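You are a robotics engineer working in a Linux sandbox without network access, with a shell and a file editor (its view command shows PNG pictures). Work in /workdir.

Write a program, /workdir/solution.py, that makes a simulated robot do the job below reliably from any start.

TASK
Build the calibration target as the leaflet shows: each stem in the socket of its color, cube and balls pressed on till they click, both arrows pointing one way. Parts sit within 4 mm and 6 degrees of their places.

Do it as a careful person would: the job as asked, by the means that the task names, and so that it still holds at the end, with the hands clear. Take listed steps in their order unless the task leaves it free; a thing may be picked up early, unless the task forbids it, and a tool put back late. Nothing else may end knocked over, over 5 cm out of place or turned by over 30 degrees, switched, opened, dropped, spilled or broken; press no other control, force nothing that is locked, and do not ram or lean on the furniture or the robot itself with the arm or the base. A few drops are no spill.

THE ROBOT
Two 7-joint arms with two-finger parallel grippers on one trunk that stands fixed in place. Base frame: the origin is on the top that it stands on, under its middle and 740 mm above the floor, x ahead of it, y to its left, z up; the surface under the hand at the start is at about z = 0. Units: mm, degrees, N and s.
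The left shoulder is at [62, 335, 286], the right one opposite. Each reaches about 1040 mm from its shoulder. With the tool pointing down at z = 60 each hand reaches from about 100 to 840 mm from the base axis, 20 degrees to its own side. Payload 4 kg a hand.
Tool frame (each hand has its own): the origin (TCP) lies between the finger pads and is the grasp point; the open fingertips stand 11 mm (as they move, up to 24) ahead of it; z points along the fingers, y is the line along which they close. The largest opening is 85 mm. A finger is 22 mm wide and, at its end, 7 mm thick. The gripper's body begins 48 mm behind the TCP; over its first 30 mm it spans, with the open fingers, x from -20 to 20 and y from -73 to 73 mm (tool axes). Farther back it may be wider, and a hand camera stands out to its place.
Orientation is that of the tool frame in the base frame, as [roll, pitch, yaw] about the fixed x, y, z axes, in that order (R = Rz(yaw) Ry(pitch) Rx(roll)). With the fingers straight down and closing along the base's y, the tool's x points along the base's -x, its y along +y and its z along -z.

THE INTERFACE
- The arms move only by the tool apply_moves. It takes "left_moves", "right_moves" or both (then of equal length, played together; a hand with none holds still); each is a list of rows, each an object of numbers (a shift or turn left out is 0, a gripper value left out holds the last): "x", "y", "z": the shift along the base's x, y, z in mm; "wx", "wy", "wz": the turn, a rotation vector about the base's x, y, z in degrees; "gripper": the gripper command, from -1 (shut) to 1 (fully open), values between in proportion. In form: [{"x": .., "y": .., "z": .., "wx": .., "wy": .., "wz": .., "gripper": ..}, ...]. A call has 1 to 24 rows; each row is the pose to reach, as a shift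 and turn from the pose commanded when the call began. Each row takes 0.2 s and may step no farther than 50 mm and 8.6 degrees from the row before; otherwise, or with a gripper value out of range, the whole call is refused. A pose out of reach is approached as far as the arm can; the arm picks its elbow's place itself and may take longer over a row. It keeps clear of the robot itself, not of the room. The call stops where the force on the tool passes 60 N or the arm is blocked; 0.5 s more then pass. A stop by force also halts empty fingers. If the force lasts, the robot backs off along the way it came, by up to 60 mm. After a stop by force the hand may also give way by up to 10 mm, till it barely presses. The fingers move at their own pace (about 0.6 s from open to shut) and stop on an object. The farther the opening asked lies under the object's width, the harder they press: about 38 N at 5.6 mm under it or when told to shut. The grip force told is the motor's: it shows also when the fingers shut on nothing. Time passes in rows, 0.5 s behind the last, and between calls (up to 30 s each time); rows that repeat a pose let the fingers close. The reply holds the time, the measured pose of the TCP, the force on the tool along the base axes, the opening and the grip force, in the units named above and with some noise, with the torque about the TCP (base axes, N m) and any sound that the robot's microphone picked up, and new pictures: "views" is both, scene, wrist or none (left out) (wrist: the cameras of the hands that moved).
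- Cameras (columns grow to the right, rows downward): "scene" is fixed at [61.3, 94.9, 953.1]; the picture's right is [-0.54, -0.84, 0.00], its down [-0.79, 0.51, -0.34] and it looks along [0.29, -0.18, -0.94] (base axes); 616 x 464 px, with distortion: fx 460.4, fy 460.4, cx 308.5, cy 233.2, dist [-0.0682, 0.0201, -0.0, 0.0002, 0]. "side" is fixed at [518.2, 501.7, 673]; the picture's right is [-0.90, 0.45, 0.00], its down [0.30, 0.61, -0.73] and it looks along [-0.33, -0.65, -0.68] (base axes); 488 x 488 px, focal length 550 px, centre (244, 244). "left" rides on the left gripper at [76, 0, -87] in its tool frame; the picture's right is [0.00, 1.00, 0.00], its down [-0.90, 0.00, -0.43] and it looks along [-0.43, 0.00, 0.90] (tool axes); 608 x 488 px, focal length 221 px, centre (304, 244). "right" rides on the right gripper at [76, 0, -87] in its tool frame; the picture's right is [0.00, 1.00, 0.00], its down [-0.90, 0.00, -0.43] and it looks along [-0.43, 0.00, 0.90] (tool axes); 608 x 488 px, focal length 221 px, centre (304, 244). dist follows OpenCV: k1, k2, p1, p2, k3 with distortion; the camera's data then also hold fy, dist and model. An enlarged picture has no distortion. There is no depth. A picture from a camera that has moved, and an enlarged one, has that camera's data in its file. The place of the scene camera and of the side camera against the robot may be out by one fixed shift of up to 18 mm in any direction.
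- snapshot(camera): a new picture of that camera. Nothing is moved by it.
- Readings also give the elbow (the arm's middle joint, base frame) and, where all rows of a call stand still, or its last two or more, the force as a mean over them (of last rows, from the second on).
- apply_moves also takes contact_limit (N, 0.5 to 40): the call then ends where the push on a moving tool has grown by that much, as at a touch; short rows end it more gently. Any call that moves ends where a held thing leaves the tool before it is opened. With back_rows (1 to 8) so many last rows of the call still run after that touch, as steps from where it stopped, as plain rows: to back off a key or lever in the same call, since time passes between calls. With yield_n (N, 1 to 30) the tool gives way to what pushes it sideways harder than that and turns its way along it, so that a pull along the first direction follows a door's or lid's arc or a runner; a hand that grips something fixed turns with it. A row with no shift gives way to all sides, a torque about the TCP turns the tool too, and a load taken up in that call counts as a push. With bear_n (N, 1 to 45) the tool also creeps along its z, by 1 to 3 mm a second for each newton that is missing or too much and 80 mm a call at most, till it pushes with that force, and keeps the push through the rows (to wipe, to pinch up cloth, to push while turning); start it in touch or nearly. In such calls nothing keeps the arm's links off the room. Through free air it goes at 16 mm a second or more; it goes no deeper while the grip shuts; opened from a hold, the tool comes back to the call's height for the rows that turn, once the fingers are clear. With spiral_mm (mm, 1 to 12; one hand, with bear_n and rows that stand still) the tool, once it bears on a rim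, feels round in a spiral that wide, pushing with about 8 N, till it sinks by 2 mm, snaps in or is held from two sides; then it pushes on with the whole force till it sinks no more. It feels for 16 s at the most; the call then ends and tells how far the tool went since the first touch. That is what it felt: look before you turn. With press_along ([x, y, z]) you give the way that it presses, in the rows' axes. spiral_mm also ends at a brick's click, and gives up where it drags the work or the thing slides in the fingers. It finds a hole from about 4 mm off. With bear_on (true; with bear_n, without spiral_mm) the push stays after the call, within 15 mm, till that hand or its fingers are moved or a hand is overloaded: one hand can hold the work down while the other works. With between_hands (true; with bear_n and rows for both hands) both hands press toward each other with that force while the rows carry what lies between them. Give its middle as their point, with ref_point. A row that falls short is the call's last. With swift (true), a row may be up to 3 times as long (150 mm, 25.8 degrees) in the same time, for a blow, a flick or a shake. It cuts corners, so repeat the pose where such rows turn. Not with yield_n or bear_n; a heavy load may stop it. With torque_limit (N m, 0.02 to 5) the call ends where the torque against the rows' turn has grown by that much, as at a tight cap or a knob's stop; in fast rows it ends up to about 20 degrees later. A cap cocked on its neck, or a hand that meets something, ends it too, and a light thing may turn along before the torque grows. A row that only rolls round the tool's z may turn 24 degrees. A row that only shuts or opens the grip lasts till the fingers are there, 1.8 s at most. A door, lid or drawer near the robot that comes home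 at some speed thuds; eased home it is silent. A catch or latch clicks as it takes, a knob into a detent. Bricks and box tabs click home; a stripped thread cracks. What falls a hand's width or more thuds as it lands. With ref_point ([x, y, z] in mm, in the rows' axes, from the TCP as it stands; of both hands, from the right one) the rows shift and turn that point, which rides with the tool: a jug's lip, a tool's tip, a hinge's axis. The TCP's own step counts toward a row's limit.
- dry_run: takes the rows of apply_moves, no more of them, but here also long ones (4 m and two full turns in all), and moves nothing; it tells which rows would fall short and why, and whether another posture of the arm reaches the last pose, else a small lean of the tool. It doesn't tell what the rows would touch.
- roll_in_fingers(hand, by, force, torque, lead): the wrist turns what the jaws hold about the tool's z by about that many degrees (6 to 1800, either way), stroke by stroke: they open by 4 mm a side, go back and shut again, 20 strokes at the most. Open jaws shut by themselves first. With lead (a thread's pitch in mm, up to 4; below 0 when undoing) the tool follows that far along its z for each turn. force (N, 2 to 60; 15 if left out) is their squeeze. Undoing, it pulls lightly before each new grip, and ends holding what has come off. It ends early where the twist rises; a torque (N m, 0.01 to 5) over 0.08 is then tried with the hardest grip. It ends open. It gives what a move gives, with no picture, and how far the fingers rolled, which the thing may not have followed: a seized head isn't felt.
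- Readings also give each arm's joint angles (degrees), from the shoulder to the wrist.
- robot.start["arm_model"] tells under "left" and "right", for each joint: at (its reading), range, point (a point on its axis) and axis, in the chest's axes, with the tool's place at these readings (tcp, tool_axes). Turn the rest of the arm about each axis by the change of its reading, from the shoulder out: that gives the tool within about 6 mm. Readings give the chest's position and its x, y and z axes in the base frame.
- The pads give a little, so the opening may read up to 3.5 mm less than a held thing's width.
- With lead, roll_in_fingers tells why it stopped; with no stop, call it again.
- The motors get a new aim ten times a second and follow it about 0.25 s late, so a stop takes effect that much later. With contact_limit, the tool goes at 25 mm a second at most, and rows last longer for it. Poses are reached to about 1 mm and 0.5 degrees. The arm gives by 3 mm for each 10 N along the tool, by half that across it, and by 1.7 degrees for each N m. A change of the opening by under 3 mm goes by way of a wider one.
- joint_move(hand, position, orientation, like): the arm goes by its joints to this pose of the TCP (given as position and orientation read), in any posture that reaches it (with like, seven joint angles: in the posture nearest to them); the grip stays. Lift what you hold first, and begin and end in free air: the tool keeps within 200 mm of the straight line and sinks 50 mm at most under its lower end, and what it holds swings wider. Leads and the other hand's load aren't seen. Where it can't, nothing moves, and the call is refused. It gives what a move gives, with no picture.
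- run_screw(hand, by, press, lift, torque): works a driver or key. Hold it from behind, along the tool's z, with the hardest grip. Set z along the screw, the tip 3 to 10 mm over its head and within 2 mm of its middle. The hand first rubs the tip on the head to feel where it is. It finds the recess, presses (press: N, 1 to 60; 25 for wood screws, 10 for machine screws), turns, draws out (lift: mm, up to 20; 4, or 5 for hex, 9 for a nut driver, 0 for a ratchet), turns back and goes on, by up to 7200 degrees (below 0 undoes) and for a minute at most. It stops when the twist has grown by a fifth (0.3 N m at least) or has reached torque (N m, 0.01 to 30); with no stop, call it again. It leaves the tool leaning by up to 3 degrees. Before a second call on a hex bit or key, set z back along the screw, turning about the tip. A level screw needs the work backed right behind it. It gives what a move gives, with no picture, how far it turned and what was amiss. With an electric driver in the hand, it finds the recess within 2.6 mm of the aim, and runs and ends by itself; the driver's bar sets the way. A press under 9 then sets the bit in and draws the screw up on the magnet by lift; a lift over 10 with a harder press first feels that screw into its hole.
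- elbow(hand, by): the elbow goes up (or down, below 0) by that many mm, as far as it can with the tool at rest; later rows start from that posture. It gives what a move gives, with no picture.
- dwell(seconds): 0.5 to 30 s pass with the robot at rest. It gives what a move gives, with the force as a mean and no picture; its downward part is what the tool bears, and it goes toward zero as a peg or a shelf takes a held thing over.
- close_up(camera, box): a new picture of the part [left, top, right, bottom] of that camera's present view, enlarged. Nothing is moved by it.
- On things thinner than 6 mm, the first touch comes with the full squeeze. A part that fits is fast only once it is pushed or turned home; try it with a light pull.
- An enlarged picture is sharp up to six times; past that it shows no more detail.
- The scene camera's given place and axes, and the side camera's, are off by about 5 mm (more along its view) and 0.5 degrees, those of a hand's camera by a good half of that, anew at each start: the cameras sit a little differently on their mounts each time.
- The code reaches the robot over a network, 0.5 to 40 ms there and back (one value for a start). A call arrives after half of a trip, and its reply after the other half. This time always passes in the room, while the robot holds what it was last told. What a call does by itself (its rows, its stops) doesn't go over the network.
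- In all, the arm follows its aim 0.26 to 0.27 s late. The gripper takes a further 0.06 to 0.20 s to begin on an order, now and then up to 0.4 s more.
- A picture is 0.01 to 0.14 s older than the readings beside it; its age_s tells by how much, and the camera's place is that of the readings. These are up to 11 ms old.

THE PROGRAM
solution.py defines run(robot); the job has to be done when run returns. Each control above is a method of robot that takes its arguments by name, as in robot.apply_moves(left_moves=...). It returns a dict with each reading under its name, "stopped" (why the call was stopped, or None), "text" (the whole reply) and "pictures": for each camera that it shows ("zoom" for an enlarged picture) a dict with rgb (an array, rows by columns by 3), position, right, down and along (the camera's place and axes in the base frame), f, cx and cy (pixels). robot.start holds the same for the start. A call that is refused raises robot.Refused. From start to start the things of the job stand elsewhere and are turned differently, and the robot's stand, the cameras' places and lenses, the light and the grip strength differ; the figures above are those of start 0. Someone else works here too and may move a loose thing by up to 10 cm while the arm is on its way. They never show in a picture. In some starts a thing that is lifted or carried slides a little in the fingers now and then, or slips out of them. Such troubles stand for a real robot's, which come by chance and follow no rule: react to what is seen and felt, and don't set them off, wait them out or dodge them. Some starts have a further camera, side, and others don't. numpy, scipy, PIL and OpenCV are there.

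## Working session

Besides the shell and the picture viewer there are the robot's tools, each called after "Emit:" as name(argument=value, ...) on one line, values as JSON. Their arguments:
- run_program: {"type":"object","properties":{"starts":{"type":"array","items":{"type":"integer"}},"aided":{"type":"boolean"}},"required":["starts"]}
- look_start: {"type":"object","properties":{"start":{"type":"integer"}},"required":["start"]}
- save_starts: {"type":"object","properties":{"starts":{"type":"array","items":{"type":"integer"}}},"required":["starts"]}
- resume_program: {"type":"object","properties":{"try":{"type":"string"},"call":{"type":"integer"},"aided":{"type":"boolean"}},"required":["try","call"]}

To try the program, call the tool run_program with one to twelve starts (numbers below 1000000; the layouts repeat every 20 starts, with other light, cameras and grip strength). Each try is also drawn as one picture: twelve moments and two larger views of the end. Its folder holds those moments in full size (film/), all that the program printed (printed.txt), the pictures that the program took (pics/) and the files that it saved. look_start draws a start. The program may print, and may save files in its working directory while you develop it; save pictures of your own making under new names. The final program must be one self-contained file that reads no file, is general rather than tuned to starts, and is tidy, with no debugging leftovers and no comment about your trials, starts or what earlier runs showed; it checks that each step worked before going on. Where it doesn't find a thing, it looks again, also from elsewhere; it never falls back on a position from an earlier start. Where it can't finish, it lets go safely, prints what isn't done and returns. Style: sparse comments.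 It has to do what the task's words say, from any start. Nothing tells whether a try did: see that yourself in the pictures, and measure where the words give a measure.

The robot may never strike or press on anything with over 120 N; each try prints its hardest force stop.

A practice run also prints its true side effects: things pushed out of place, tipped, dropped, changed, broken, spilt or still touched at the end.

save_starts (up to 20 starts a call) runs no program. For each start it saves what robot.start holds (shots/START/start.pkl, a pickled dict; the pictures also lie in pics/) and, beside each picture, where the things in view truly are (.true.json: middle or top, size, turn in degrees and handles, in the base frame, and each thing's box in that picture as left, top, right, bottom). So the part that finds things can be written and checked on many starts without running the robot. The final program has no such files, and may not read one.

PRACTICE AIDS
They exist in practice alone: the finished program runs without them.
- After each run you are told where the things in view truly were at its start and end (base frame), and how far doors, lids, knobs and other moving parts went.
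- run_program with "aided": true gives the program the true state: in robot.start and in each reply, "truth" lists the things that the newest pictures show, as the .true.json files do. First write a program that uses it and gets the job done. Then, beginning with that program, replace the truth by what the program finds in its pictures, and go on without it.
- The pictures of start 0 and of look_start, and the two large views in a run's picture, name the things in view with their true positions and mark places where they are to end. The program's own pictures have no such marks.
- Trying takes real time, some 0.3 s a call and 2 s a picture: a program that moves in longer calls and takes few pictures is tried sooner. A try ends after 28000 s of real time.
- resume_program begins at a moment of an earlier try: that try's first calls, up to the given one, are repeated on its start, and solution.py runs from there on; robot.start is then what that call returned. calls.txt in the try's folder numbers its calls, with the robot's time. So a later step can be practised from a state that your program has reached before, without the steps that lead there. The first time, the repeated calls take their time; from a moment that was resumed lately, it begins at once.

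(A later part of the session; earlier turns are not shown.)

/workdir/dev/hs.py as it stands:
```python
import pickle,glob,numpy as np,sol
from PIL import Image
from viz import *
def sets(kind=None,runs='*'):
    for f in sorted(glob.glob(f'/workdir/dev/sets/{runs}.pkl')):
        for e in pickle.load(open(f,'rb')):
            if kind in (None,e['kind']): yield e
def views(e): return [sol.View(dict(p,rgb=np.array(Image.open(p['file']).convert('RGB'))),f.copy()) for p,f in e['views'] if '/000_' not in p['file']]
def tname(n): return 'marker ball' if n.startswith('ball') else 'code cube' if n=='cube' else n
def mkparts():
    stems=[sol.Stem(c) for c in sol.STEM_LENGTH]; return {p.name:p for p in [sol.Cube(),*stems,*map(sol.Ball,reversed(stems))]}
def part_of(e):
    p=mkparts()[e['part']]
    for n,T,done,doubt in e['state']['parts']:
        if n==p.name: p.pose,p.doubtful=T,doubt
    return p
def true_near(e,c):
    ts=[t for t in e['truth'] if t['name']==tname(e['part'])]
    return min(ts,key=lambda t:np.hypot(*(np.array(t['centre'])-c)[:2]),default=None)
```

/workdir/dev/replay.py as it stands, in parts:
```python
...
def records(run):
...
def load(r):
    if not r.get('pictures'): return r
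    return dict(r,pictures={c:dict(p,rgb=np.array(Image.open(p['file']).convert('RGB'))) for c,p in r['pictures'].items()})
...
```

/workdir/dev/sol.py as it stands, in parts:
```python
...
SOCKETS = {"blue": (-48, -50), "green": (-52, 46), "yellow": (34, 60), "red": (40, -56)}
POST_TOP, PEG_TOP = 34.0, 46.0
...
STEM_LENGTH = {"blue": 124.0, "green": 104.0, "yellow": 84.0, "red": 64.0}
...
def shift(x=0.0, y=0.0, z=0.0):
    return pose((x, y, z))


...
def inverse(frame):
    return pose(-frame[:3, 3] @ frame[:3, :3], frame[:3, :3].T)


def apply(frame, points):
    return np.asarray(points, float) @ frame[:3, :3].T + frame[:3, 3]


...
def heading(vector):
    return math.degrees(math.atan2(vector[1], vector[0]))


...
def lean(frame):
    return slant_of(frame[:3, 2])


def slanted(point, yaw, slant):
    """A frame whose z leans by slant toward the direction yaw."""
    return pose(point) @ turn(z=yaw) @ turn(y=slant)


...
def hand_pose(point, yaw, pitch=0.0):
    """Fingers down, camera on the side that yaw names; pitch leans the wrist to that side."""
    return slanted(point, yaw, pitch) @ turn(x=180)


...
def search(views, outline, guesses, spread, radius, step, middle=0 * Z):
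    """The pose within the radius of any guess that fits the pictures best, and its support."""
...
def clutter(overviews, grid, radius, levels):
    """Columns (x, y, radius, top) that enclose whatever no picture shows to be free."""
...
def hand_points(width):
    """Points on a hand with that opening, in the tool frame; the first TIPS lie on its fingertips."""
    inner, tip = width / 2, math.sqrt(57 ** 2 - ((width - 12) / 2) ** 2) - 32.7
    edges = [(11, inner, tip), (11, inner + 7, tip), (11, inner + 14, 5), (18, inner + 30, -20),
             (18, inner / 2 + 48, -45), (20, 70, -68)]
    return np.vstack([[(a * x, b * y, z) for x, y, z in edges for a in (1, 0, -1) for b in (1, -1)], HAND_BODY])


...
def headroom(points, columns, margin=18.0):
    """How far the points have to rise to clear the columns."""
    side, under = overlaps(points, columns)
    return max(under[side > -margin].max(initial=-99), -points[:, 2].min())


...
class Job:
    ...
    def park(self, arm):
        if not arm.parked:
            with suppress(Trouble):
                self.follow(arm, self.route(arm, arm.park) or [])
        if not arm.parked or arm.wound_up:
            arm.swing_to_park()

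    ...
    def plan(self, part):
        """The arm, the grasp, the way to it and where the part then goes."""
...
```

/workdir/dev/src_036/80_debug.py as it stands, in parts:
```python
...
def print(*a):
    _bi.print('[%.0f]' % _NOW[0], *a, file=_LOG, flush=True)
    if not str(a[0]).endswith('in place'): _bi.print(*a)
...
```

```bash
cd /workdir/dev; awk -F'[][]' '$2>=450' ../runs/036_start72/log.txt | grep -E 'plan|TOUCH' | cut -c1-120 | head -40; awk -F'[][]' '$2>=200 && $2<=265' ../runs/036_start72/log.txt | cut -c1-170; cat t29.py t31.py
```

```text
  [450] plan ball on the blue stem right (293.5 -45.6 38.5 y135.0 l0.0) height 138 1 goal (157.2 12.8 8.8 y-45.0 l78.5)
  [471] right (292.6 -45.4 57.3 y135.2 l0.3) F [-1.8 -0.5  0. ] w 42.8 ['TOUCH']
  [495] plan ball on the blue stem right (290.7 -48.6 38.3 y45.0 l0.0) height 156 2 goal (157.2 12.8 8.8 y-45.0 l78.5)
  [522] right (290.2 -48.8 56.4 y44.8 l0.2) F [ 0.5 -0.8  0.5] w 43.0 ['TOUCH']
  [568] plan ball on the blue stem left (293.6 -45.6 38.2 y-45.0 l0.0) height 303 1 goal (157.2 12.8 8.8 y-45.0 l78.5)
  [576] left (293.3 -46.2 95.3 y-45.2 l0.2) F [-0.1  0.9  1.2] w 43.5 ['TOUCH']
  [626] plan ball on the blue stem left (290.8 -48.5 38.6 y-135.0 l0.0) height 303 1 goal (157.2 12.8 8.8 y-45.0 l78.5)
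  [636] left (290.5 -48.8 57.0 y-134.7 l0.2) F [0.6 0.1 0.5] w 43.5 ['TOUCH']
  [687] plan ball on the blue stem right (292.1 -44.1 40.3 y-45.0 l12.0) height 303 1 goal (157.2 12.8 8.8 y-45.0 l78.5)
  [698] right (291.1 -43.2 60.3 y-44.8 l11.5) F [-0.9 -0.6  1.7] w 43.3 ['TOUCH']
  [742] plan ball on the blue stem left (290.8 -48.4 38.1 y45.0 l0.0) height 303 1 goal (157.2 12.8 8.8 y-45.0 l78.5)
  [754] left (291.1 -49.3 56.6 y44.7 l0.1) F [-0.2 -1.   1.9] w 43.5 ['TOUCH']
  [807] plan ball on the blue stem left (297.4 -46.6 38.5 y-15.0 l0.0) height 303 1 goal (157.2 12.8 8.8 y-45.0 l78.5)
  [817] left (297.4 -47.2 79.0 y-14.8 l0.4) F [ 0.1 -0.7  1.4] w 43.5 ['TOUCH']
  [868] plan ball on the blue stem left (295.1 -46.5 40.2 y150.0 l12.0) height 303 1 goal (157.2 12.8 8.8 y-45.0 l78.5)
  [879] left (294.2 -47.0 60.1 y150.2 l12.0) F [-0.6 -0.2  1.8] w 43.5 ['TOUCH']
  [931] plan ball on the blue stem right (297.4 -46.6 38.2 y165.0 l0.0) height 302 1 goal (157.2 12.8 8.8 y-45.0 l78.5)
  [941] right (297.5 -45.7 79.3 y165.0 l0.5) F [-0.2 -0.2  0.6] w 43.5 ['TOUCH']
  [985] plan ball on the blue stem right (291.8 -46.0 40.0 y15.0 l12.0) height 303 1 goal (157.2 12.8 8.8 y-45.0 l78.5)
  [996] right (291.1 -45.0 50.7 y15.2 l12.1) F [-2.2  2.  -0.5] w 42.2 ['TOUCH']
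  [1044] plan ball on the blue stem right (293.4 -45.7 40.7 y30.0 l22.0) height 303 1 goal (157.2 12.8 8.8 y-45.0 l78.5)
  [1053] right (294.0 -44.3 85.2 y30.1 l21.6) F [0.5 0.  1.6] w 43.1 ['TOUCH']
  [1094] plan ball on the blue stem right (297.4 -46.7 38.4 y-15.0 l0.0) height 303 1 goal (157.2 12.8 8.8 y-45.0 l78.5)
  [1105] right (298.4 -46.9 79.7 y-14.9 l0.2) F [-0.2 -0.3  1.1] w 43.3 ['TOUCH']
  [1145] plan ball on the blue stem left (293.6 -45.5 38.0 y180.0 l0.0) height 303 1 goal (157.2 12.8 8.8 y-45.0 l78.5)
  [1155] left (294.8 -46.1 79.9 y180.0 l0.2) F [-0.4  0.6  1.1] w 43.5 ['TOUCH']
  [1201] plan ball on the blue stem right (293.4 -45.4 40.8 y135.0 l22.0) height 304 1 goal (157.2 12.8 8.8 y-45.0 l78.5
  [1210] right (292.3 -45.0 72.6 y135.3 l21.8) F [-1.9  1.6  2. ] w 43.7 ['TOUCH']
  [1256] plan ball on the blue stem left (291.7 -46.0 40.2 y15.0 l12.0) height 303 1 goal (157.2 12.8 8.8 y-45.0 l78.5)
  [1268] left (291.2 -44.5 55.4 y14.9 l11.8) F [-1.2  2.   0.4] w 43.5 ['TOUCH']
  [1320] plan ball on the blue stem left (293.4 -45.3 40.9 y-45.0 l22.0) height 303 1 goal (157.2 12.8 8.8 y-45.0 l78.5)
  [1330] left (292.7 -45.4 74.4 y-44.9 l22.2) F [-2.   1.2 -0.3] w 43.5 ['TOUCH']
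  [1381] plan ball on the blue stem right (290.6 -43.8 40.8 y150.0 l22.0) height 303 1 goal (157.2 12.8 8.8 y-45.0 l78.5
  [1390] right (291.3 -42.8 86.2 y150.0 l21.9) F [ 0.1 -0.5  2.7] w 43.3 ['TOUCH']
  [1435] plan ball on the blue stem left (293.2 -45.7 40.6 y30.0 l22.0) height 303 1 goal (157.2 12.8 8.8 y-45.0 l78.5)
  [1446] left (295.9 -46.1 84.9 y30.1 l21.7) F [1.1 1.3 1.8] w 43.7 ['TOUCH']
  [1500] plan ball on the blue stem left (299.8 -42.1 40.7 y-150.0 l22.0) height 303 1 goal (157.2 12.8 8.8 y-45.0 l78.5
  [1509] left (299.7 -42.3 83.9 y-149.9 l21.9) F [-1.  -0.3  0.7] w 43.7 ['TOUCH']
  [1560] plan ball on the blue stem right (290.9 -48.4 38.5 y45.0 l0.0) height 303 1 goal (157.2 12.8 8.8 y-45.0 l78.5)
  [1571] right (291.1 -48.5 56.8 y45.1 l0.3) F [-1.1 -0.6  1.1] w 43.7 ['TOUCH']
  [200] held moved [-0.  0.  0.] [-0.  -0.1  0. ] sup [0.7, 0.7, 0.59, 0.58, 0.54] TRUE (array([ 0.4,  0. , -0. ]), 0)
  [200] align (300.2 7.3 61.9 y-73.4 l0.2) change [-0.   0.2  0.  -0.1 -0.   0. ] sup [0.4]
  [206] left (300.4 7.2 62.0 y-73.3 l0.2) F [0.3 0.2 0.5] w 12.1 ['TOUCH']
  [206] press True [ 0.2 -0.1  0.1  0.  -0.1  0.1]
  [209] seated True 0.86 [0.2 0.1 0.2 0.  0.  0. ]
[209] red stem: in place
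  [209] plan ball on the red stem left (185.0 -262.5 27.5 y-75.0 l0.0) height 145 2 goal (299.9 7.4 72.0 y1.6 l0.0)
  [214] inspect (183.3 -267.1 0.0 y-0.0 l0.0) sup [0.91, 0.91, 0.96, 0.33, 0.96, 0.2] TRUE (array([0.7, 0.1, 0.5]), 0)
  [214] plan ball on the red stem left (183.3 -267.1 27.5 y-75.0 l0.0) height 93 1 goal (299.9 7.4 72.0 y1.6 l0.0)
  [222] held moved [ 0.   0.  -0.1] [-0.   0.1 -0. ] sup [0.92, 0.92, 0.92, 0.61, 0.6] TRUE (array([ 0.3,  0.2, -0.1]), 0)
  [222] fetched [-0.4  0.1  0.  -0.   0.  -0. ] sup [0.92, 0.61, 0.6] w 23.6 TRUE (array([ 0.1, -0. , 25.5]), 0)
[226] ball on the red stem: it slipped out of the fingers
[241] ball on the red stem: it is not where it was expected
  [263] assign ball on the red stem [ 262.5 -300. ]  TRUE ([265.0, -297.0, 16.0], 0) ([323.0, -376.0, 16.0], 0) ([456.0, -254.0, 16.0], 0) ([293.0, -45.0, 25.0], 85)
  [263] survey base (341.4 -47.5 0.0 y-178.4 l0.0) bal(262.5 -300 0 y0 l0) bal(452.5 -250 0 y0 l0) bal(322.5 -380 0 y0 l0) bal(292.5 315 0 y0 l0)
# t29.py DIR t0 t1 : sheet of the pictures taken in that time span
from viz import *
from replay import records
d,recs=records('/workdir/runs/'+sys.argv[1]); t=0; ims=[]
for n,k,r in recs:
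    if isinstance(r,dict):
        t=r.get('time',t)
        if float(sys.argv[2])<=t<=float(sys.argv[3]):
            for c,p in r.get('pictures',{}).items():
                if len(sys.argv)<5 or c in sys.argv[4:]: print(t,p['file']); ims.append(np.array(Image.open(p['file']).convert('RGB')))
sheet(ims,3,scale=.75)
# t31.py DIR t0 t1 : calls in that span, short
import sys,numpy as np
from replay import records
np.set_printoptions(precision=0,suppress=True,linewidth=200)
d,recs=records('/workdir/runs/'+sys.argv[1]); t=0
for i,(n,k,r) in enumerate(recs):
    if isinstance(r,dict): t=r.get('time',t)
    if float(sys.argv[2])<=t<=float(sys.argv[3]) and n in('apply_moves','dry_run'):
        h='left' if 'left_moves' in k else 'right'; rows=k[h+'_moves']; f=lambda q:np.array([q[c] for c in ('x','y','z','wx','wy','wz')])
        if n=='dry_run': print(i,t,'DRY',h,*[f(q) for q in rows],(r if isinstance(r,str) else r['text'])[:160].replace('\n',' '))
        else: print(i,t,'MOVE',h,len(rows),f(rows[-1]),'->',np.array(r[h+'_position']),np.array(r[h+'_joint angles']),r['stopped'] and r['stopped'][:40],[l[:200] for l in r['text'].split('\n') if 'reach' in l])
```

```bash
cd /workdir/dev; cat > t34.py <<'EOF'
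# t34.py DIR name : when a thing's true place changed
import sys,numpy as np
from replay import records
d,recs=records('/workdir/runs/'+sys.argv[1]); t=0; last=None; tl=0
for i,(n,k,r) in enumerate(recs):
    if isinstance(r,dict):
        t=r.get('time',t)
        for th in r.get('truth',[]):
            if th['name']==sys.argv[2]:
                if th['centre']!=last: print(i,'seen last',tl,'now',t,th['centre'])
                last=th['centre']; tl=t
EOF
python3 t34.py 036_start71 leaflet; awk -F'[][]' '$2>=413 && $2<=490' ../runs/036_start71/log.txt | cut -c1-170; python3 t29.py 036_start71 420 433; cat t28.py
```

```text
0 seen last 0 now 0.0 [552.0, 88.0, 133.0]
847 seen last 1103.5 now 1108.5 [565.0, 92.0, 133.0]
  [413] examine (115.5 2.9 6.5 y-134.2 l90.3) axis 46 sup [0.77, 0.68, 0.9] TRUE (array([ 0.2, -0.1, -0.2]), 90)
  [413] plan green stem left (174.7 63.5 26.6 y45.7 l45.0) height 96 1 goal (401.1 12.4 16.0 y-14.0 l0.0)
  [425] held moved [0.1 0.  0.1] [-0.1  0.2 -0.1] sup [0.93, 0.93, 0.83, 0.82, 0.64] TRUE (array([-0.3, -0.2,  0.2]), 90)
  [425] fetched [ 0.4 -0.5 -0.   0.  -0.   0.8] sup [0.83, 0.82, 0.64] w 11.4 TRUE (array([-0.8, -0.2, 24.8]), 90)
[432] green stem: the base is not where it was
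  [441] swing left (421.3 380.0 379.5 y-90.2 l0.1) [109. -25.  88.  87.  25.  93.  71.]
  [452] swing left (420.3 380.8 380.2 y-90.1 l0.3) [108. -24.  90.  87.  24.  92.  73.]
  [456] assign green stem [151.8  40.1] ? TRUE ([401.0, 12.0, 152.0], 1) ([401.0, 12.0, 271.0], 1) ([421.0, 389.0, 341.0], 45) ([415.0, 323.0, 330.0], 45) ([415.0, 324.0,
  [456] survey base (348.4 57.6 -0.0 y-179.0 l0.0) gre?(115.5 2.9 6.5 y-134.2 l90.3) yel(300 245 6 y0 l0) red(310 342.5 6 y0 l0) bal(292.5 -105 0 y0 l0) bal(407.5 -107.5 
  [464] base (671.0 333.1 0.0 y170.9 l0.0) False sup [0.3]
  [484] left (174.3 63.1 26.7 y45.5 l45.3) F [-0.1 -0.1  0.6] w 11.4 ['TOUCH']
[487] green stem: its seat is out of reach
423.3 /workdir/runs/036_start71/pics/354_zoom.png
424.9 /workdir/runs/036_start71/pics/356_zoom.png
431.7 /workdir/runs/036_start71/pics/360_left.png
# plan offline from harvested examines (dry runs always pass); draws the fine map
from hs import *
from replay import records,load
import sys,time,sol
ims=[]
for a in sys.argv[1:]:
    run,t=a.split(':')
    e=min(sets('examine',run),key=lambda e:abs(e['t']-float(t)))
    vs=views(e); wide=[v for v in vs if v.focal[0]<230]; vs=[v for v in vs if v.focal[0]>=230]
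    sv=[Overview(v) for v in views(next(sets('survey',run)))]
    wb=sol.white_balance
    for v in vs:
        sc=[]
        for o in sv[1:]: sol.white_balance=lambda v:o.view.balance; sc.append(Overview(v).table.mean())
        v.balance=sv[1+int(np.argmax(sc))].view.balance
    sol.white_balance=wb
    p0=part_of(e); T,s=p0.recognise(vs,p0.middle(p0.pose),e['state']['base']@p0.seat)
    class R:
        class Refused(Exception): pass
        start=load(records('/workdir/runs/'+e['run'])[1][0][2])
        def dry_run(s,**k): return {'text':''}
    j=Job(R()); j.make_room=lambda *a:None; st=e['state']; j.base,j.clutter,j.body=st['base'],st['clutter'],st['body']
    for a in j.arms: a.aim=a.park; a.readings[a.name+'_position']=a.park[:3,3]
    for q,(n,P,done,doubt) in zip(j.parts,st['parts']):
        q.pose,q.done,q.doubtful=P,done,doubt
        if n==e['part']: part=q
    part.pose,part.doubtful=T,True
    if wide: O=[Overview(v) for v in wide]
    else:
        wb=sol.white_balance; sol.white_balance=lambda v:v.balance; O=[Overview(v) for v in vs]; sol.white_balance=wb
    j.map_surroundings(part,O)
    print(run,part.name[:8],part.middle(T).round(),round(lean(T)),'axis',round(heading(T[:3,2])),'sup %.2f'%s,len(part.surroundings))
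    c=part.middle(T); G=np.stack(np.meshgrid(np.arange(-90,90,.4),np.arange(-90,90,.4)),-1)+c[:2]
    im=vs[0].sample(vs[0].project(on_level(G,8))).astype(np.uint8).copy(); px=lambda q:tuple(int(x) for x in (np.array(q[:2])-c[:2]+90)/.4)
    for q in part.surroundings: cv2.circle(im,px(q),2,(255,0,0),-1)
    for step in range(4):
        t=time.time()
        try: arm,g,way,goal=j.plan(part)
        except Trouble as tr: print('   ',tr); break
        if step==0:
            for q in apply(g,hand_points(part.opening))[:FINGERS]: cv2.circle(im,px(q),3,(0,255,0) if q[2]<14 else (0,0,255),-1)
        tool=goal@inverse(part.pose)@g
        print('   ',arm.name,'grasp y%.0f tilt %.0f camz %.1f'%(heading(g[:3,0]),180-lean(g),g[2,0]),'-> goal',goal[:3,3].round(),'lean %.0f'%lean(goal),'hand tilt %.0f camz %.1f'%(180-lean(tool),tool[2,0]),'%.1fs'%(time.time()-t))
        if gap(goal,j.base@part.seat)[0]<5: break
        part.pose=goal; part.surroundings=part.surroundings[:0]
    ims.append(im)
sheet(ims,3)
```

View /workdir/dev/m.png

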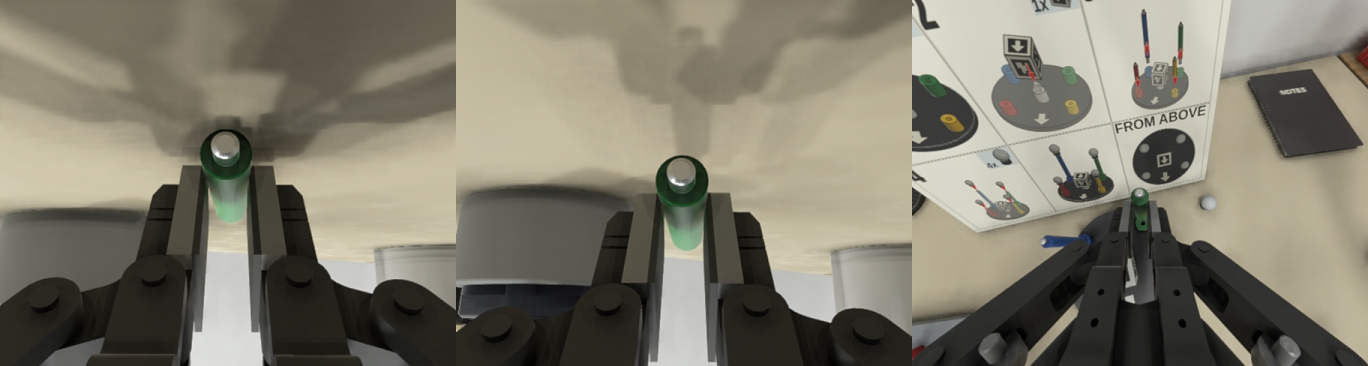

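```bash
cd /workdir/dev; awk -F'[][]' '$2>=1085' ../runs/036_start71/log.txt | cut -c1-170; python3 t31.py 036_start71 1085 1110 | grep MOVE | cut -c1-170
```

```text
  [1085] seated True 0.99 [ 0.3 -0.1  0.5  0.1  0.1 -0. ]
[1085] ball on the green stem: in place
  [1085] plan ball on the blue stem right (436.9 -25.0 28.2 y0.0 l12.0) height 227 2 goal (395.0 108.0 132.0 y105.9 l0.0)
  [1090] inspect (440.0 -23.2 -0.0 y0.0 l0.0) sup [0.6, 0.54, 0.28, 0.87, 0.87, 0.33] TRUE (array([ 1. , -0.8,  0.5]), 0)
  [1090] plan ball on the blue stem right (440.0 -25.1 28.2 y90.0 l12.0) height 234 2 goal (395.0 108.0 132.0 y-89.1 l0.0)
  [1097] inspect (441.1 -24.0 -0.0 y0.0 l0.0) sup [0.79, 0.46, 0.92, 0.92, 0.92, 0.93] TRUE (array([-0.1,  0. ,  0.5]), 0)
  [1097] plan ball on the blue stem right (441.1 -25.9 28.2 y90.0 l12.0) height 234 1 goal (395.0 108.0 132.0 y0.9 l0.0)
  [1113] held moved [ 0.   0.1 -0.1] [-0.   0.1 -0. ] sup [0.88, 0.88, 0.71, 0.82, 0.82] TRUE (array([0.5, 0. , 0.3]), 0)
  [1113] fetched [ 0.5 -0.3  0.   0.  -0.  -0. ] sup [0.71, 0.82, 0.82] w 23.2 TRUE (array([-0.6,  0.3, 24.5]), 0)
  [1117] base (348.6 57.2 -0.0 y-179.2 l0.0) True sup [0.6]
  [1119] held moved [ 0.1  0.  -1.3] [-0.  -0.1 -0. ] sup [0.71, 0.75, 0.73, 0.73, 0.66] TRUE (array([ 0.6, -0.5, -1.8]), 0)
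  [1119] align (395.4 107.0 159.7 y90.8 l11.7) change [-0.3  0.2 -1.3  0.1  0.   0. ] sup [0.84]
  [1127] right (397.0 107.1 164.3 y90.8 l11.7) F [ 0.9 -0.2 -0.1] w 23.2 ['heard: snap', 'TOUCH']
  [1127] press True [ 1.6  0.1  4.6 -0.   0.4  0. ]
  [1130] seated True 0.92 [ 0.3 -0.1  0.5 -0.4  0.2 -0. ]
[1130] ball on the blue stem: in place
  [1130] seated True 0.95 [ 0.3 -0.1  0.5 -0.4  0.2 -0. ]
  [1130] seated True 0.99 [ 0.6 -0.1  0.8  0.1  0.1  0. ]
  [1133] base (347.5 57.8 0.0 y-179.1 l0.0) True sup [0.77]
  [1133] seated True 0.98 [-0.1 -0.2  0.2  0.1 -0.   0. ]
  [1133] seated True 0.99 [-0.1  0.1  0.2 -0.   0.1 -0. ]
  [1133] seated True 0.99 [ 0.1 -0.   0.5  0.1  0.1 -0.4]
  [1144] swing right (420.0 -380.0 380.3 y89.8 l0.0) [-11.   7.  -4.  86.   0.  87.  97.]
[1144] The target is built.
[1144] real seconds 716
833 1087.4 MOVE right 3 [ 0.  0. 25.  0.  0.  0.] -> [400.  12. 227.] [  9.  45. -69.  84.  42.  80. -19.] None []
834 1090.2 MOVE right 11 [ 36. -36.   0.  -6.  11. -61.] -> [437. -25. 226.] [  8.  46. -55.  73.  26.  85. -59.] None []
839 1092.8 MOVE right 1 [0. 0. 7. 0. 0. 0.] -> [438. -25. 233.] [  8.  45. -55.  72.  26.  86. -59.] None []
840 1096.6 MOVE right 16 [  3.  -0.   0.  19. -19.  89.] -> [440. -26. 233.] [-10.  50. -83.  91.  47.  72.  14.] None []
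845 1099.8 MOVE right 4 [  1.  -1. -31.   0.  -0.   0.] -> [441. -26. 201.] [-10.  51. -80.  94.  49.  68.  13.] None []
846 1103.5 MOVE right 16 [  0.  -0. -76.  -0.   0.   0.] -> [441. -26. 125.] [ -8.  56. -74. 100.  56.  59.   9.] None []
847 1108.5 MOVE right 22 [  0.  -0. -96.  -0.   0.   0.] -> [442. -27.  29.] [ -5.  64. -65. 104.  67.  50.   2.] None []
848 1109.5 MOVE right 2 [-1.  1. -0.  0.  0.  0.] -> [442. -26.  28.] [ -5.  64. -65. 104.  68.  50.   2.] None []
```

```bash
cd /workdir/dev; cat > t35.py <<'EOF'
# coverage of grasps for a ball lying on the disc, hand geometry only
from sol import *
import sys
def solids(balls=('red','yellow','green')):
    c=[(0,0,10,0,PEG_TOP)]
    c+=[(x,y,7.5,34,74) for x in (-13.5,0,13.5) for y in (-13.5,0,13.5)]
    for k,(x,y) in SOCKETS.items():
        top=16+STEM_LENGTH[k]
        c+=[(x,y,11,0,32),(x,y,6,0,top)]
        if k in balls: c.append((x,y,12.5,top-8,top+23))
    return np.array(c,float)
def dense(w):
    p=hand_points(w); e=p[:36].reshape(6,6,3); out=[p]
    for a,b in zip(e[1:],e[2:]):
        for s in (.25,.5,.75): out.append(a+s*(b-a))
    return np.vstack(out)
def clash(P,C,ground):
    side=C[:,2]-np.hypot(P[...,:1]-C[:,0],P[...,1:2]-C[:,1]); d=np.minimum(side,C[:,4]-P[...,2:])
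    if not ground: d=np.minimum(d,P[...,2:]-C[:,3])
    return d.max((-1,-2))
C=solids()
pts=[(x,y) for x in np.arange(-84,85,8.) for y in np.arange(-84,85,8.) if np.hypot(x,y)<84 and max(abs(x),abs(y))>29 and min(np.hypot(x-a,y-b) for a,b in SOCKETS.values())>23]
def cover(w,pitches,depths,axial):
    H=dense(w); H=H[H[:,2]>-200]; res=[]
    for x,y in pts:
        n=0
        for yaw in range(0,360,15):
            ok=False
            for p,d,s in product(pitches,depths,(0,4,-4)):
                T=hand_pose((x,y,25.5),yaw,p)@shift(x=s,z=-d); P=apply(T,H); P=P+max(0,14.5-P[:12,2].min())*Z
                if P[12:,2].min()<14.4: continue
                if axial:
                    if clash(P,C,False)>-1.5: continue
                    Q=np.array([P-k*T[:3,2] for k in (10,20,30,40)])
                    if clash(Q,C,False).max()>-1.5 or clash(P-50*T[:3,2],C,True)>-1.5: continue
                elif clash(P,C,True)>-1.5: continue
                ok=True; break
            n+=ok
        res.append(n)
    res=np.array(res); print(w,pitches,depths,'axial' if axial else 'vertical','any %.2f  >=2 %.2f >=4 %.2f'%((res>0).mean(),(res>1).mean(),(res>3).mean()),flush=True); return res
cover(43,(0,12,22,33,45),(9,),False)
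cover(43,(0,12,22,33,45,57),(9,16),False)
cover(37,(0,12,22,33,45,57),(9,16),False)
cover(43,(0,22,33,45,57),(9,16),True)
r=cover(37,(0,22,33,45,57),(9,16),True)
g={p:v for p,v in zip(pts,r)}
for x in np.arange(84,-85,-8.): print(''.join('%3s'%g.get((x,y),'') for y in np.arange(84,-85,-8.)))
EOF
time python3 t35.py
```

```text
43 (0, 12, 22, 33, 45) (9,) vertical any 0.55  >=2 0.40 >=4 0.18
43 (0, 12, 22, 33, 45, 57) (9, 16) vertical any 0.66  >=2 0.53 >=4 0.29
37 (0, 12, 22, 33, 45, 57) (9, 16) vertical any 0.66  >=2 0.50 >=4 0.31
43 (0, 22, 33, 45, 57) (9, 16) axial any 0.62  >=2 0.51 >=4 0.26
37 (0, 22, 33, 45, 57) (9, 16) axial any 0.65  >=2 0.53 >=4 0.31
                                                                  
                      18 15 11 11 12 13 17 16                     
                12 13  9  8  6  6  6  6  8  7  8  8               
              5  5  4  6  5  5  5  5  5  4  2  3  4               
                 2  2  2  3  3  4  4  4  2  1  1                  
                    1  0  2  3  3  3  2  0  0                     
                    2  0  1  1  1  2  1  0  0                     
                    1                          0              4   
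                    1                          0  0        1  3   
     2  0     2  0  0                          0  0  0  0  1  4   
     4  1  0  0  0  0                          0  0  0  0  2  8   
     4  1  0  0  0  0                          0  0  0  2  3  7   
     4  4  2  0  0  0                          0  0  0  0  3  7   
     5  2  0  0  0  0                          2  2  0  0  1  3   
     4  1  0  0  0  0                          2           1  7   
        2              0  0  0  0  0  0  2  2                     
        2                 0  0  0  0  0  2                        
                          0  0  1  1  0  0                        
                          0  1  2  3  2  0  1                     
                       1  2  2  4  4  5  2  2  2                  
                       4  4  6  6  6  6  5  5                     
                                                                  
real	1m57.582s
user	1m55.986s
sys	0m0.062s
```

```bash
cd /workdir/runs; for d in 0{13,18,20,28,29,36}_start*; do [ -f $d/log.txt ] || continue; n=$(grep -E '^\[' $d/log.txt | grep -cE 'left the tool|slipped out'); r=$(grep -E 'The target is built|Not done' $d/log.txt | cut -c1-70); [ $n != 0 ] && { echo "$d $r"; grep -E '^\[' $d/log.txt | grep -E 'left the tool|slipped out' | sed -E 's/the (left|right) arm was stopped: stopped in //; s/: the held.*//' | cut -c1-80 | tr '\n' ';'; echo; }; done; ls -d 0{13,18,20,28,29,36}_start* | wc -l
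```

```text
020_start42 [485] The target is built.
[248] ball on the red stem: row 6 (left hand);
028_start154 [1152] Not done: ball on the yellow stem, ball on the green stem, ball
[122] blue stem: row 13 (right hand);[524] ball on the yellow stem: row 3 (left hand);
028_start218 [1190] Not done: ball on the blue stem
[237] ball on the red stem: row 1 (right hand);[1096] ball on the blue stem: row 9 (left hand);
028_start46 [472] The target is built.
[253] ball on the yellow stem: row 9 (right hand);
029_start21 
[426] yellow stem: row 8 (right hand);[567] yellow stem: row 1 (left hand);[935] ball on the green stem: row 3 (left hand);
029_start23 
[645] ball on the blue stem: row 4 (right hand);[723] ball on the blue stem: row 4 (left hand);
029_start31 
[307] cube: row 10 (left hand);[566] blue stem: row 1 (left hand);
036_start70 [684] The target is built.
[354] ball on the yellow stem: row 12 (left hand);
036_start71 [1144] The target is built.
[157] green stem: row 15 (left hand);[356] green stem: row 5 (left hand);[637] green stem: row 5 (right hand);[887] ball on the green stem: row 9 (left hand);[960] ball on the green stem: row 7 (right hand);
036_start72 [2018] Not done: ball on the blue stem
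[226] ball on the red stem: it slipped out of the fingers;
036_start73 [400] The target is built.
[346] ball on the blue stem: row 10 (right hand);
65
```

```bash
cd /workdir/runs; for d in 0{19,34,36,28,29}_start*; do [ -f $d/log.txt ] || continue; b=$(grep -m1 -oE 'calib .* \(([-0-9. ]+) y' $d/log.txt | grep -oE '\([-0-9. ]+' | tr -d '('); grep -E 'examine' $d/log.txt | grep -v None | python3 -c "
import sys,re,math
b=[float(x) for x in '$b'.split()][:2]; seen=[]
for l in sys.stdin:
    m=re.search(r'examine \(([-\d.]+) ([-\d.]+) ([-\d.]+) y\S+ l([\d.]+)',l); x,y,z,le=map(float,m.groups())
    r=math.hypot(x-b[0],y-b[1])
    if r<100 and all(math.hypot(x-a,y-c)>8 for a,c in seen): seen.append((x,y)); print('$d',l.split(']')[0].strip(),'r %.0f z %.0f lean %.0f'%(r,z,le))
"; done
```

```text
019_start27 [208 r 58 z 25 lean 100
019_start30 [656 r 69 z 16 lean 0
019_start32 [448 r 69 z 16 lean 0
019_start38 [125 r 69 z 16 lean 0
034_start53 [264 r 70 z 16 lean 0
034_start55 [140 r 70 z 16 lean 0
036_start71 [173 r 30 z 20 lean 91
036_start72 [450 r 62 z 24 lean 84
028_start154 [142 r 55 z 21 lean 90
029_start21 [200 r 52 z 21 lean 90
029_start21 [1066 r 39 z 23 lean 79
029_start29 [194 r 69 z 29 lean 17
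029_start29 [361 r 51 z 22 lean 78
029_start36 [207 r 69 z 16 lean 0
029_start39 [307 r 99 z 20 lean 90
```

```bash
cd /workdir/dev; python3 - <<'EOF'
s=open('t35.py').read()
s=s[:s.index('cover(43,(0,12,22,33,45),(9,),False)')]
s+='''
C=solids(tuple(sys.argv[1:]))
P1=(0,22,-22,33,-33,45,-45); P2=P1+(57,-57)
cover(43,P1,(9,),False)
cover(43,P2,(9,),False)
r=cover(39,P2,(9,17),False)
r=cover(39,P2,(9,17),True)
g={p:v for p,v in zip(pts,r)}
for x in np.arange(84,-85,-8.): print(''.join('%3s'%g.get((x,y),'') for y in np.arange(84,-85,-8.)))
'''
open('t35.py','w').write(s)
EOF
python3 t35.py > /tmp/c0.txt & python3 t35.py red yellow green > /tmp/c3.txt; wait; cat /tmp/c0.txt /tmp/c3.txt
```

```text
43 (0, 22, -22, 33, -33, 45, -45) (9,) vertical any 0.87  >=2 0.84 >=4 0.71
43 (0, 22, -22, 33, -33, 45, -45, 57, -57) (9,) vertical any 0.95  >=2 0.90 >=4 0.74
39 (0, 22, -22, 33, -33, 45, -45, 57, -57) (9, 17) vertical any 0.99  >=2 0.96 >=4 0.88
39 (0, 22, -22, 33, -33, 45, -45, 57, -57) (9, 17) axial any 0.89  >=2 0.84 >=4 0.70
                                                                  
                      22 21 22 22 20 20 22 21                     
                16 16 16 16 14 14 13 13 13 12 12 12               
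             10 10  9 12 12 13 11 12 14 12 10 10 10               
                 8  8  9 12 11 10 10 13  9 10 10                  
                    3  6  8  9  6  6 10  6  6                     
                    4  2  4  4  4  4  5  8  8                     
                    8                         10             10   
                    6                          6  8        6 14   
     8  1     4  2  1                          4  4  6  4  4 14   
     8  3  1  1  0  0                          2  0  2  0  4 13   
    11  3  1  0  0  0                          0  0  1  4  7 14   
    14  8  4  3  0  0                          0  0  0  2  5 15   
    19  4  2  3  2  2                          3  2  1  2  5 11   
    16  7  2  4  2  4                          4           6 12   
        8              8  4  0  0  0  0  4  6                     
        7                 4  2  0  1  0  2                        
                          6  2  3  3  0  1                        
                          3  3  5  6  4  3  4                     
                       5  6  4  8  9  9  6  5  7                  
                      12 14 16 15 14 15 15 12                     
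                                                                  
43 (0, 22, -22, 33, -33, 45, -45) (9,) vertical any 0.53  >=2 0.51 >=4 0.35
43 (0, 22, -22, 33, -33, 45, -45, 57, -57) (9,) vertical any 0.77  >=2 0.67 >=4 0.46
39 (0, 22, -22, 33, -33, 45, -45, 57, -57) (9, 17) vertical any 0.92  >=2 0.83 >=4 0.65
39 (0, 22, -22, 33, -33, 45, -45, 57, -57) (9, 17) axial any 0.78  >=2 0.70 >=4 0.56
                                                                  
                      21 20 19 19 18 18 20 19                     
                16 16 13 13 13 13 13 13 13 10 10 12               
             10 10  7 10 10 11 11 12 11  9  5  6  8               
                 4  5  4  9  8  9  8  9  5  4  5                  
                    3  1  4  6  6  6  6  2  0                     
                    4  0  0  2  4  4  3  0  1                     
                    4                          3              8   
                    3                          1  2        3  6   
     6  1     4  2  0                          0  0  1  1  2  7   
     7  2  0  0  0  0                          0  0  0  0  3 11   
     9  3  0  0  0  0                          0  0  1  4  7 13   
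    10  8  4  1  0  0                          0  0  0  2  5 12   
    11  4  1  0  0  0                          2  2  1  2  4  7   
     8  5  0  2  1  2                          4           4  8   
        5              2  0  0  0  0  0  4  6                     
        6                 1  0  0  1  0  2                        
                          2  0  3  3  0  1                        
                          0  2  5  6  4  3  4                     
                       5  5  4  8  9  9  6  4  7                  
                       8  8 12 11 11 13 11 10                     
                                                                  
```

```bash
cd /workdir/dev; (python3 harvest.py 036_start72 500 &  python3 harvest.py 036_start71 700; wait); cat > t36.py <<'EOF'
# real planner on balls laid at random on the disc; true clash by a fine model
from hs import *
from replay import records,load
import sys,time,sol
src=open('t35.py').read(); exec(src[src.index('def solids'):src.index('C=solids()')])
run=sys.argv[1]; e=min(sets('examine',run),key=lambda e:abs(e['t']-float(sys.argv[2])))
class R:
    class Refused(Exception): pass
    start=load(records('/workdir/runs/'+e['run'])[1][0][2])
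    def dry_run(s,**k): return {'text':''}
j=Job(R()); j.make_room=lambda *a:None; st=e['state']; j.base,j.clutter,j.body=st['base'],st['clutter'],st['body']
for a in j.arms: a.aim=a.park; a.readings[a.name+'_position']=a.park[:3,3]
for q,(n,P,done,doubt) in zip(j.parts,st['parts']):
    q.pose,q.done,q.doubtful=P,done,doubt
    if n==e['part']: part=q
C=solids([p.stem.colour for p in j.parts[5:] if p.done])
pts=[(x,y) for x in np.arange(-84,85,8.) for y in np.arange(-84,85,8.) if np.hypot(x,y)<84 and max(abs(x),abs(y))>32 and min(np.hypot(x-a,y-b) for a,b in SOCKETS.values())>23]
rng=np.random.default_rng(0); good=0; N=int(sys.argv[3])
for k in range(N):
    x,y=(48,-3) if k==0 else pts[rng.integers(len(pts))]
    part.pose=j.base@slanted((x,y,25.5),rng.uniform(0,360),78.5)@shift(z=-18.5); part.doubtful=True; t=time.time()
    try: arm,g,way,goal=j.plan(part)
    except Trouble as tr: print((x,y),tr); continue
    c=clash(apply(inverse(j.base)@g,dense(part.opening)),C,True); good+=c<0; cl=headroom(apply(g,dense(part.opening)),j.clutter[j.clutter[:,3]>30],0)
    print((int(x),int(y)),arm.name,'y%.0f tilt %.0f camz %.1f clash %.1f clutter %.0f goal lean %.0f %.1fs'%(heading(g[:3,0]),180-lean(g),g[2,0],c,cl,lean(goal),time.time()-t),flush=True)
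print('good',good,'of',N)
EOF
python3 t36.py 036_start72 434 14
```

```text
036_start71 19 700.6
036_start72 18 512.3
(48, -3) left y180 tilt 45 camz -0.7 clash -5.1 clutter -15 goal lean 78 6.0s
(4, -52) right y135 tilt 0 camz 0.0 clash 1.6 clutter -16 goal lean 78 18.0s
(-28, 36) right y-15 tilt 12 camz 0.2 clash -0.2 clutter -16 goal lean 78 18.4s
(-44, -4) left y-30 tilt 12 camz 0.2 clash 0.1 clutter -16 goal lean 78 18.7s
(52, 36) right y-15 tilt 12 camz 0.2 clash -4.7 clutter -16 goal lean 78 6.0s
(76, -12) left y0 tilt 0 camz 0.0 clash -9.4 clutter -16 goal lean 78 6.5s
(44, -4) left y-45 tilt 12 camz -0.2 clash 0.4 clutter -16 goal lean 78 17.0s
(-28, 52) right y-15 tilt 12 camz 0.2 clash 4.1 clutter -16 goal lean 78 16.7s
(52, 44) left y165 tilt 22 camz -0.4 clash -2.6 clutter -16 goal lean 78 5.4s
(4, 68) right y150 tilt 0 camz 0.0 clash 3.7 clutter -16 goal lean 78 15.5s
(-76, 20) right y180 tilt 12 camz 0.2 clash -2.6 clutter -16 goal lean 78 20.0s
(-68, 28) right y30 tilt 45 camz -0.7 clash -0.2 clutter 191 goal lean 78 19.0s
(60, 12) left y0 tilt 22 camz 0.4 clash -7.2 clutter -16 goal lean 78 7.0s
(-4, 60) left y-30 tilt 0 camz 0.0 clash 5.9 clutter -16 goal lean 78 16.5s
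good 8 of 14
```

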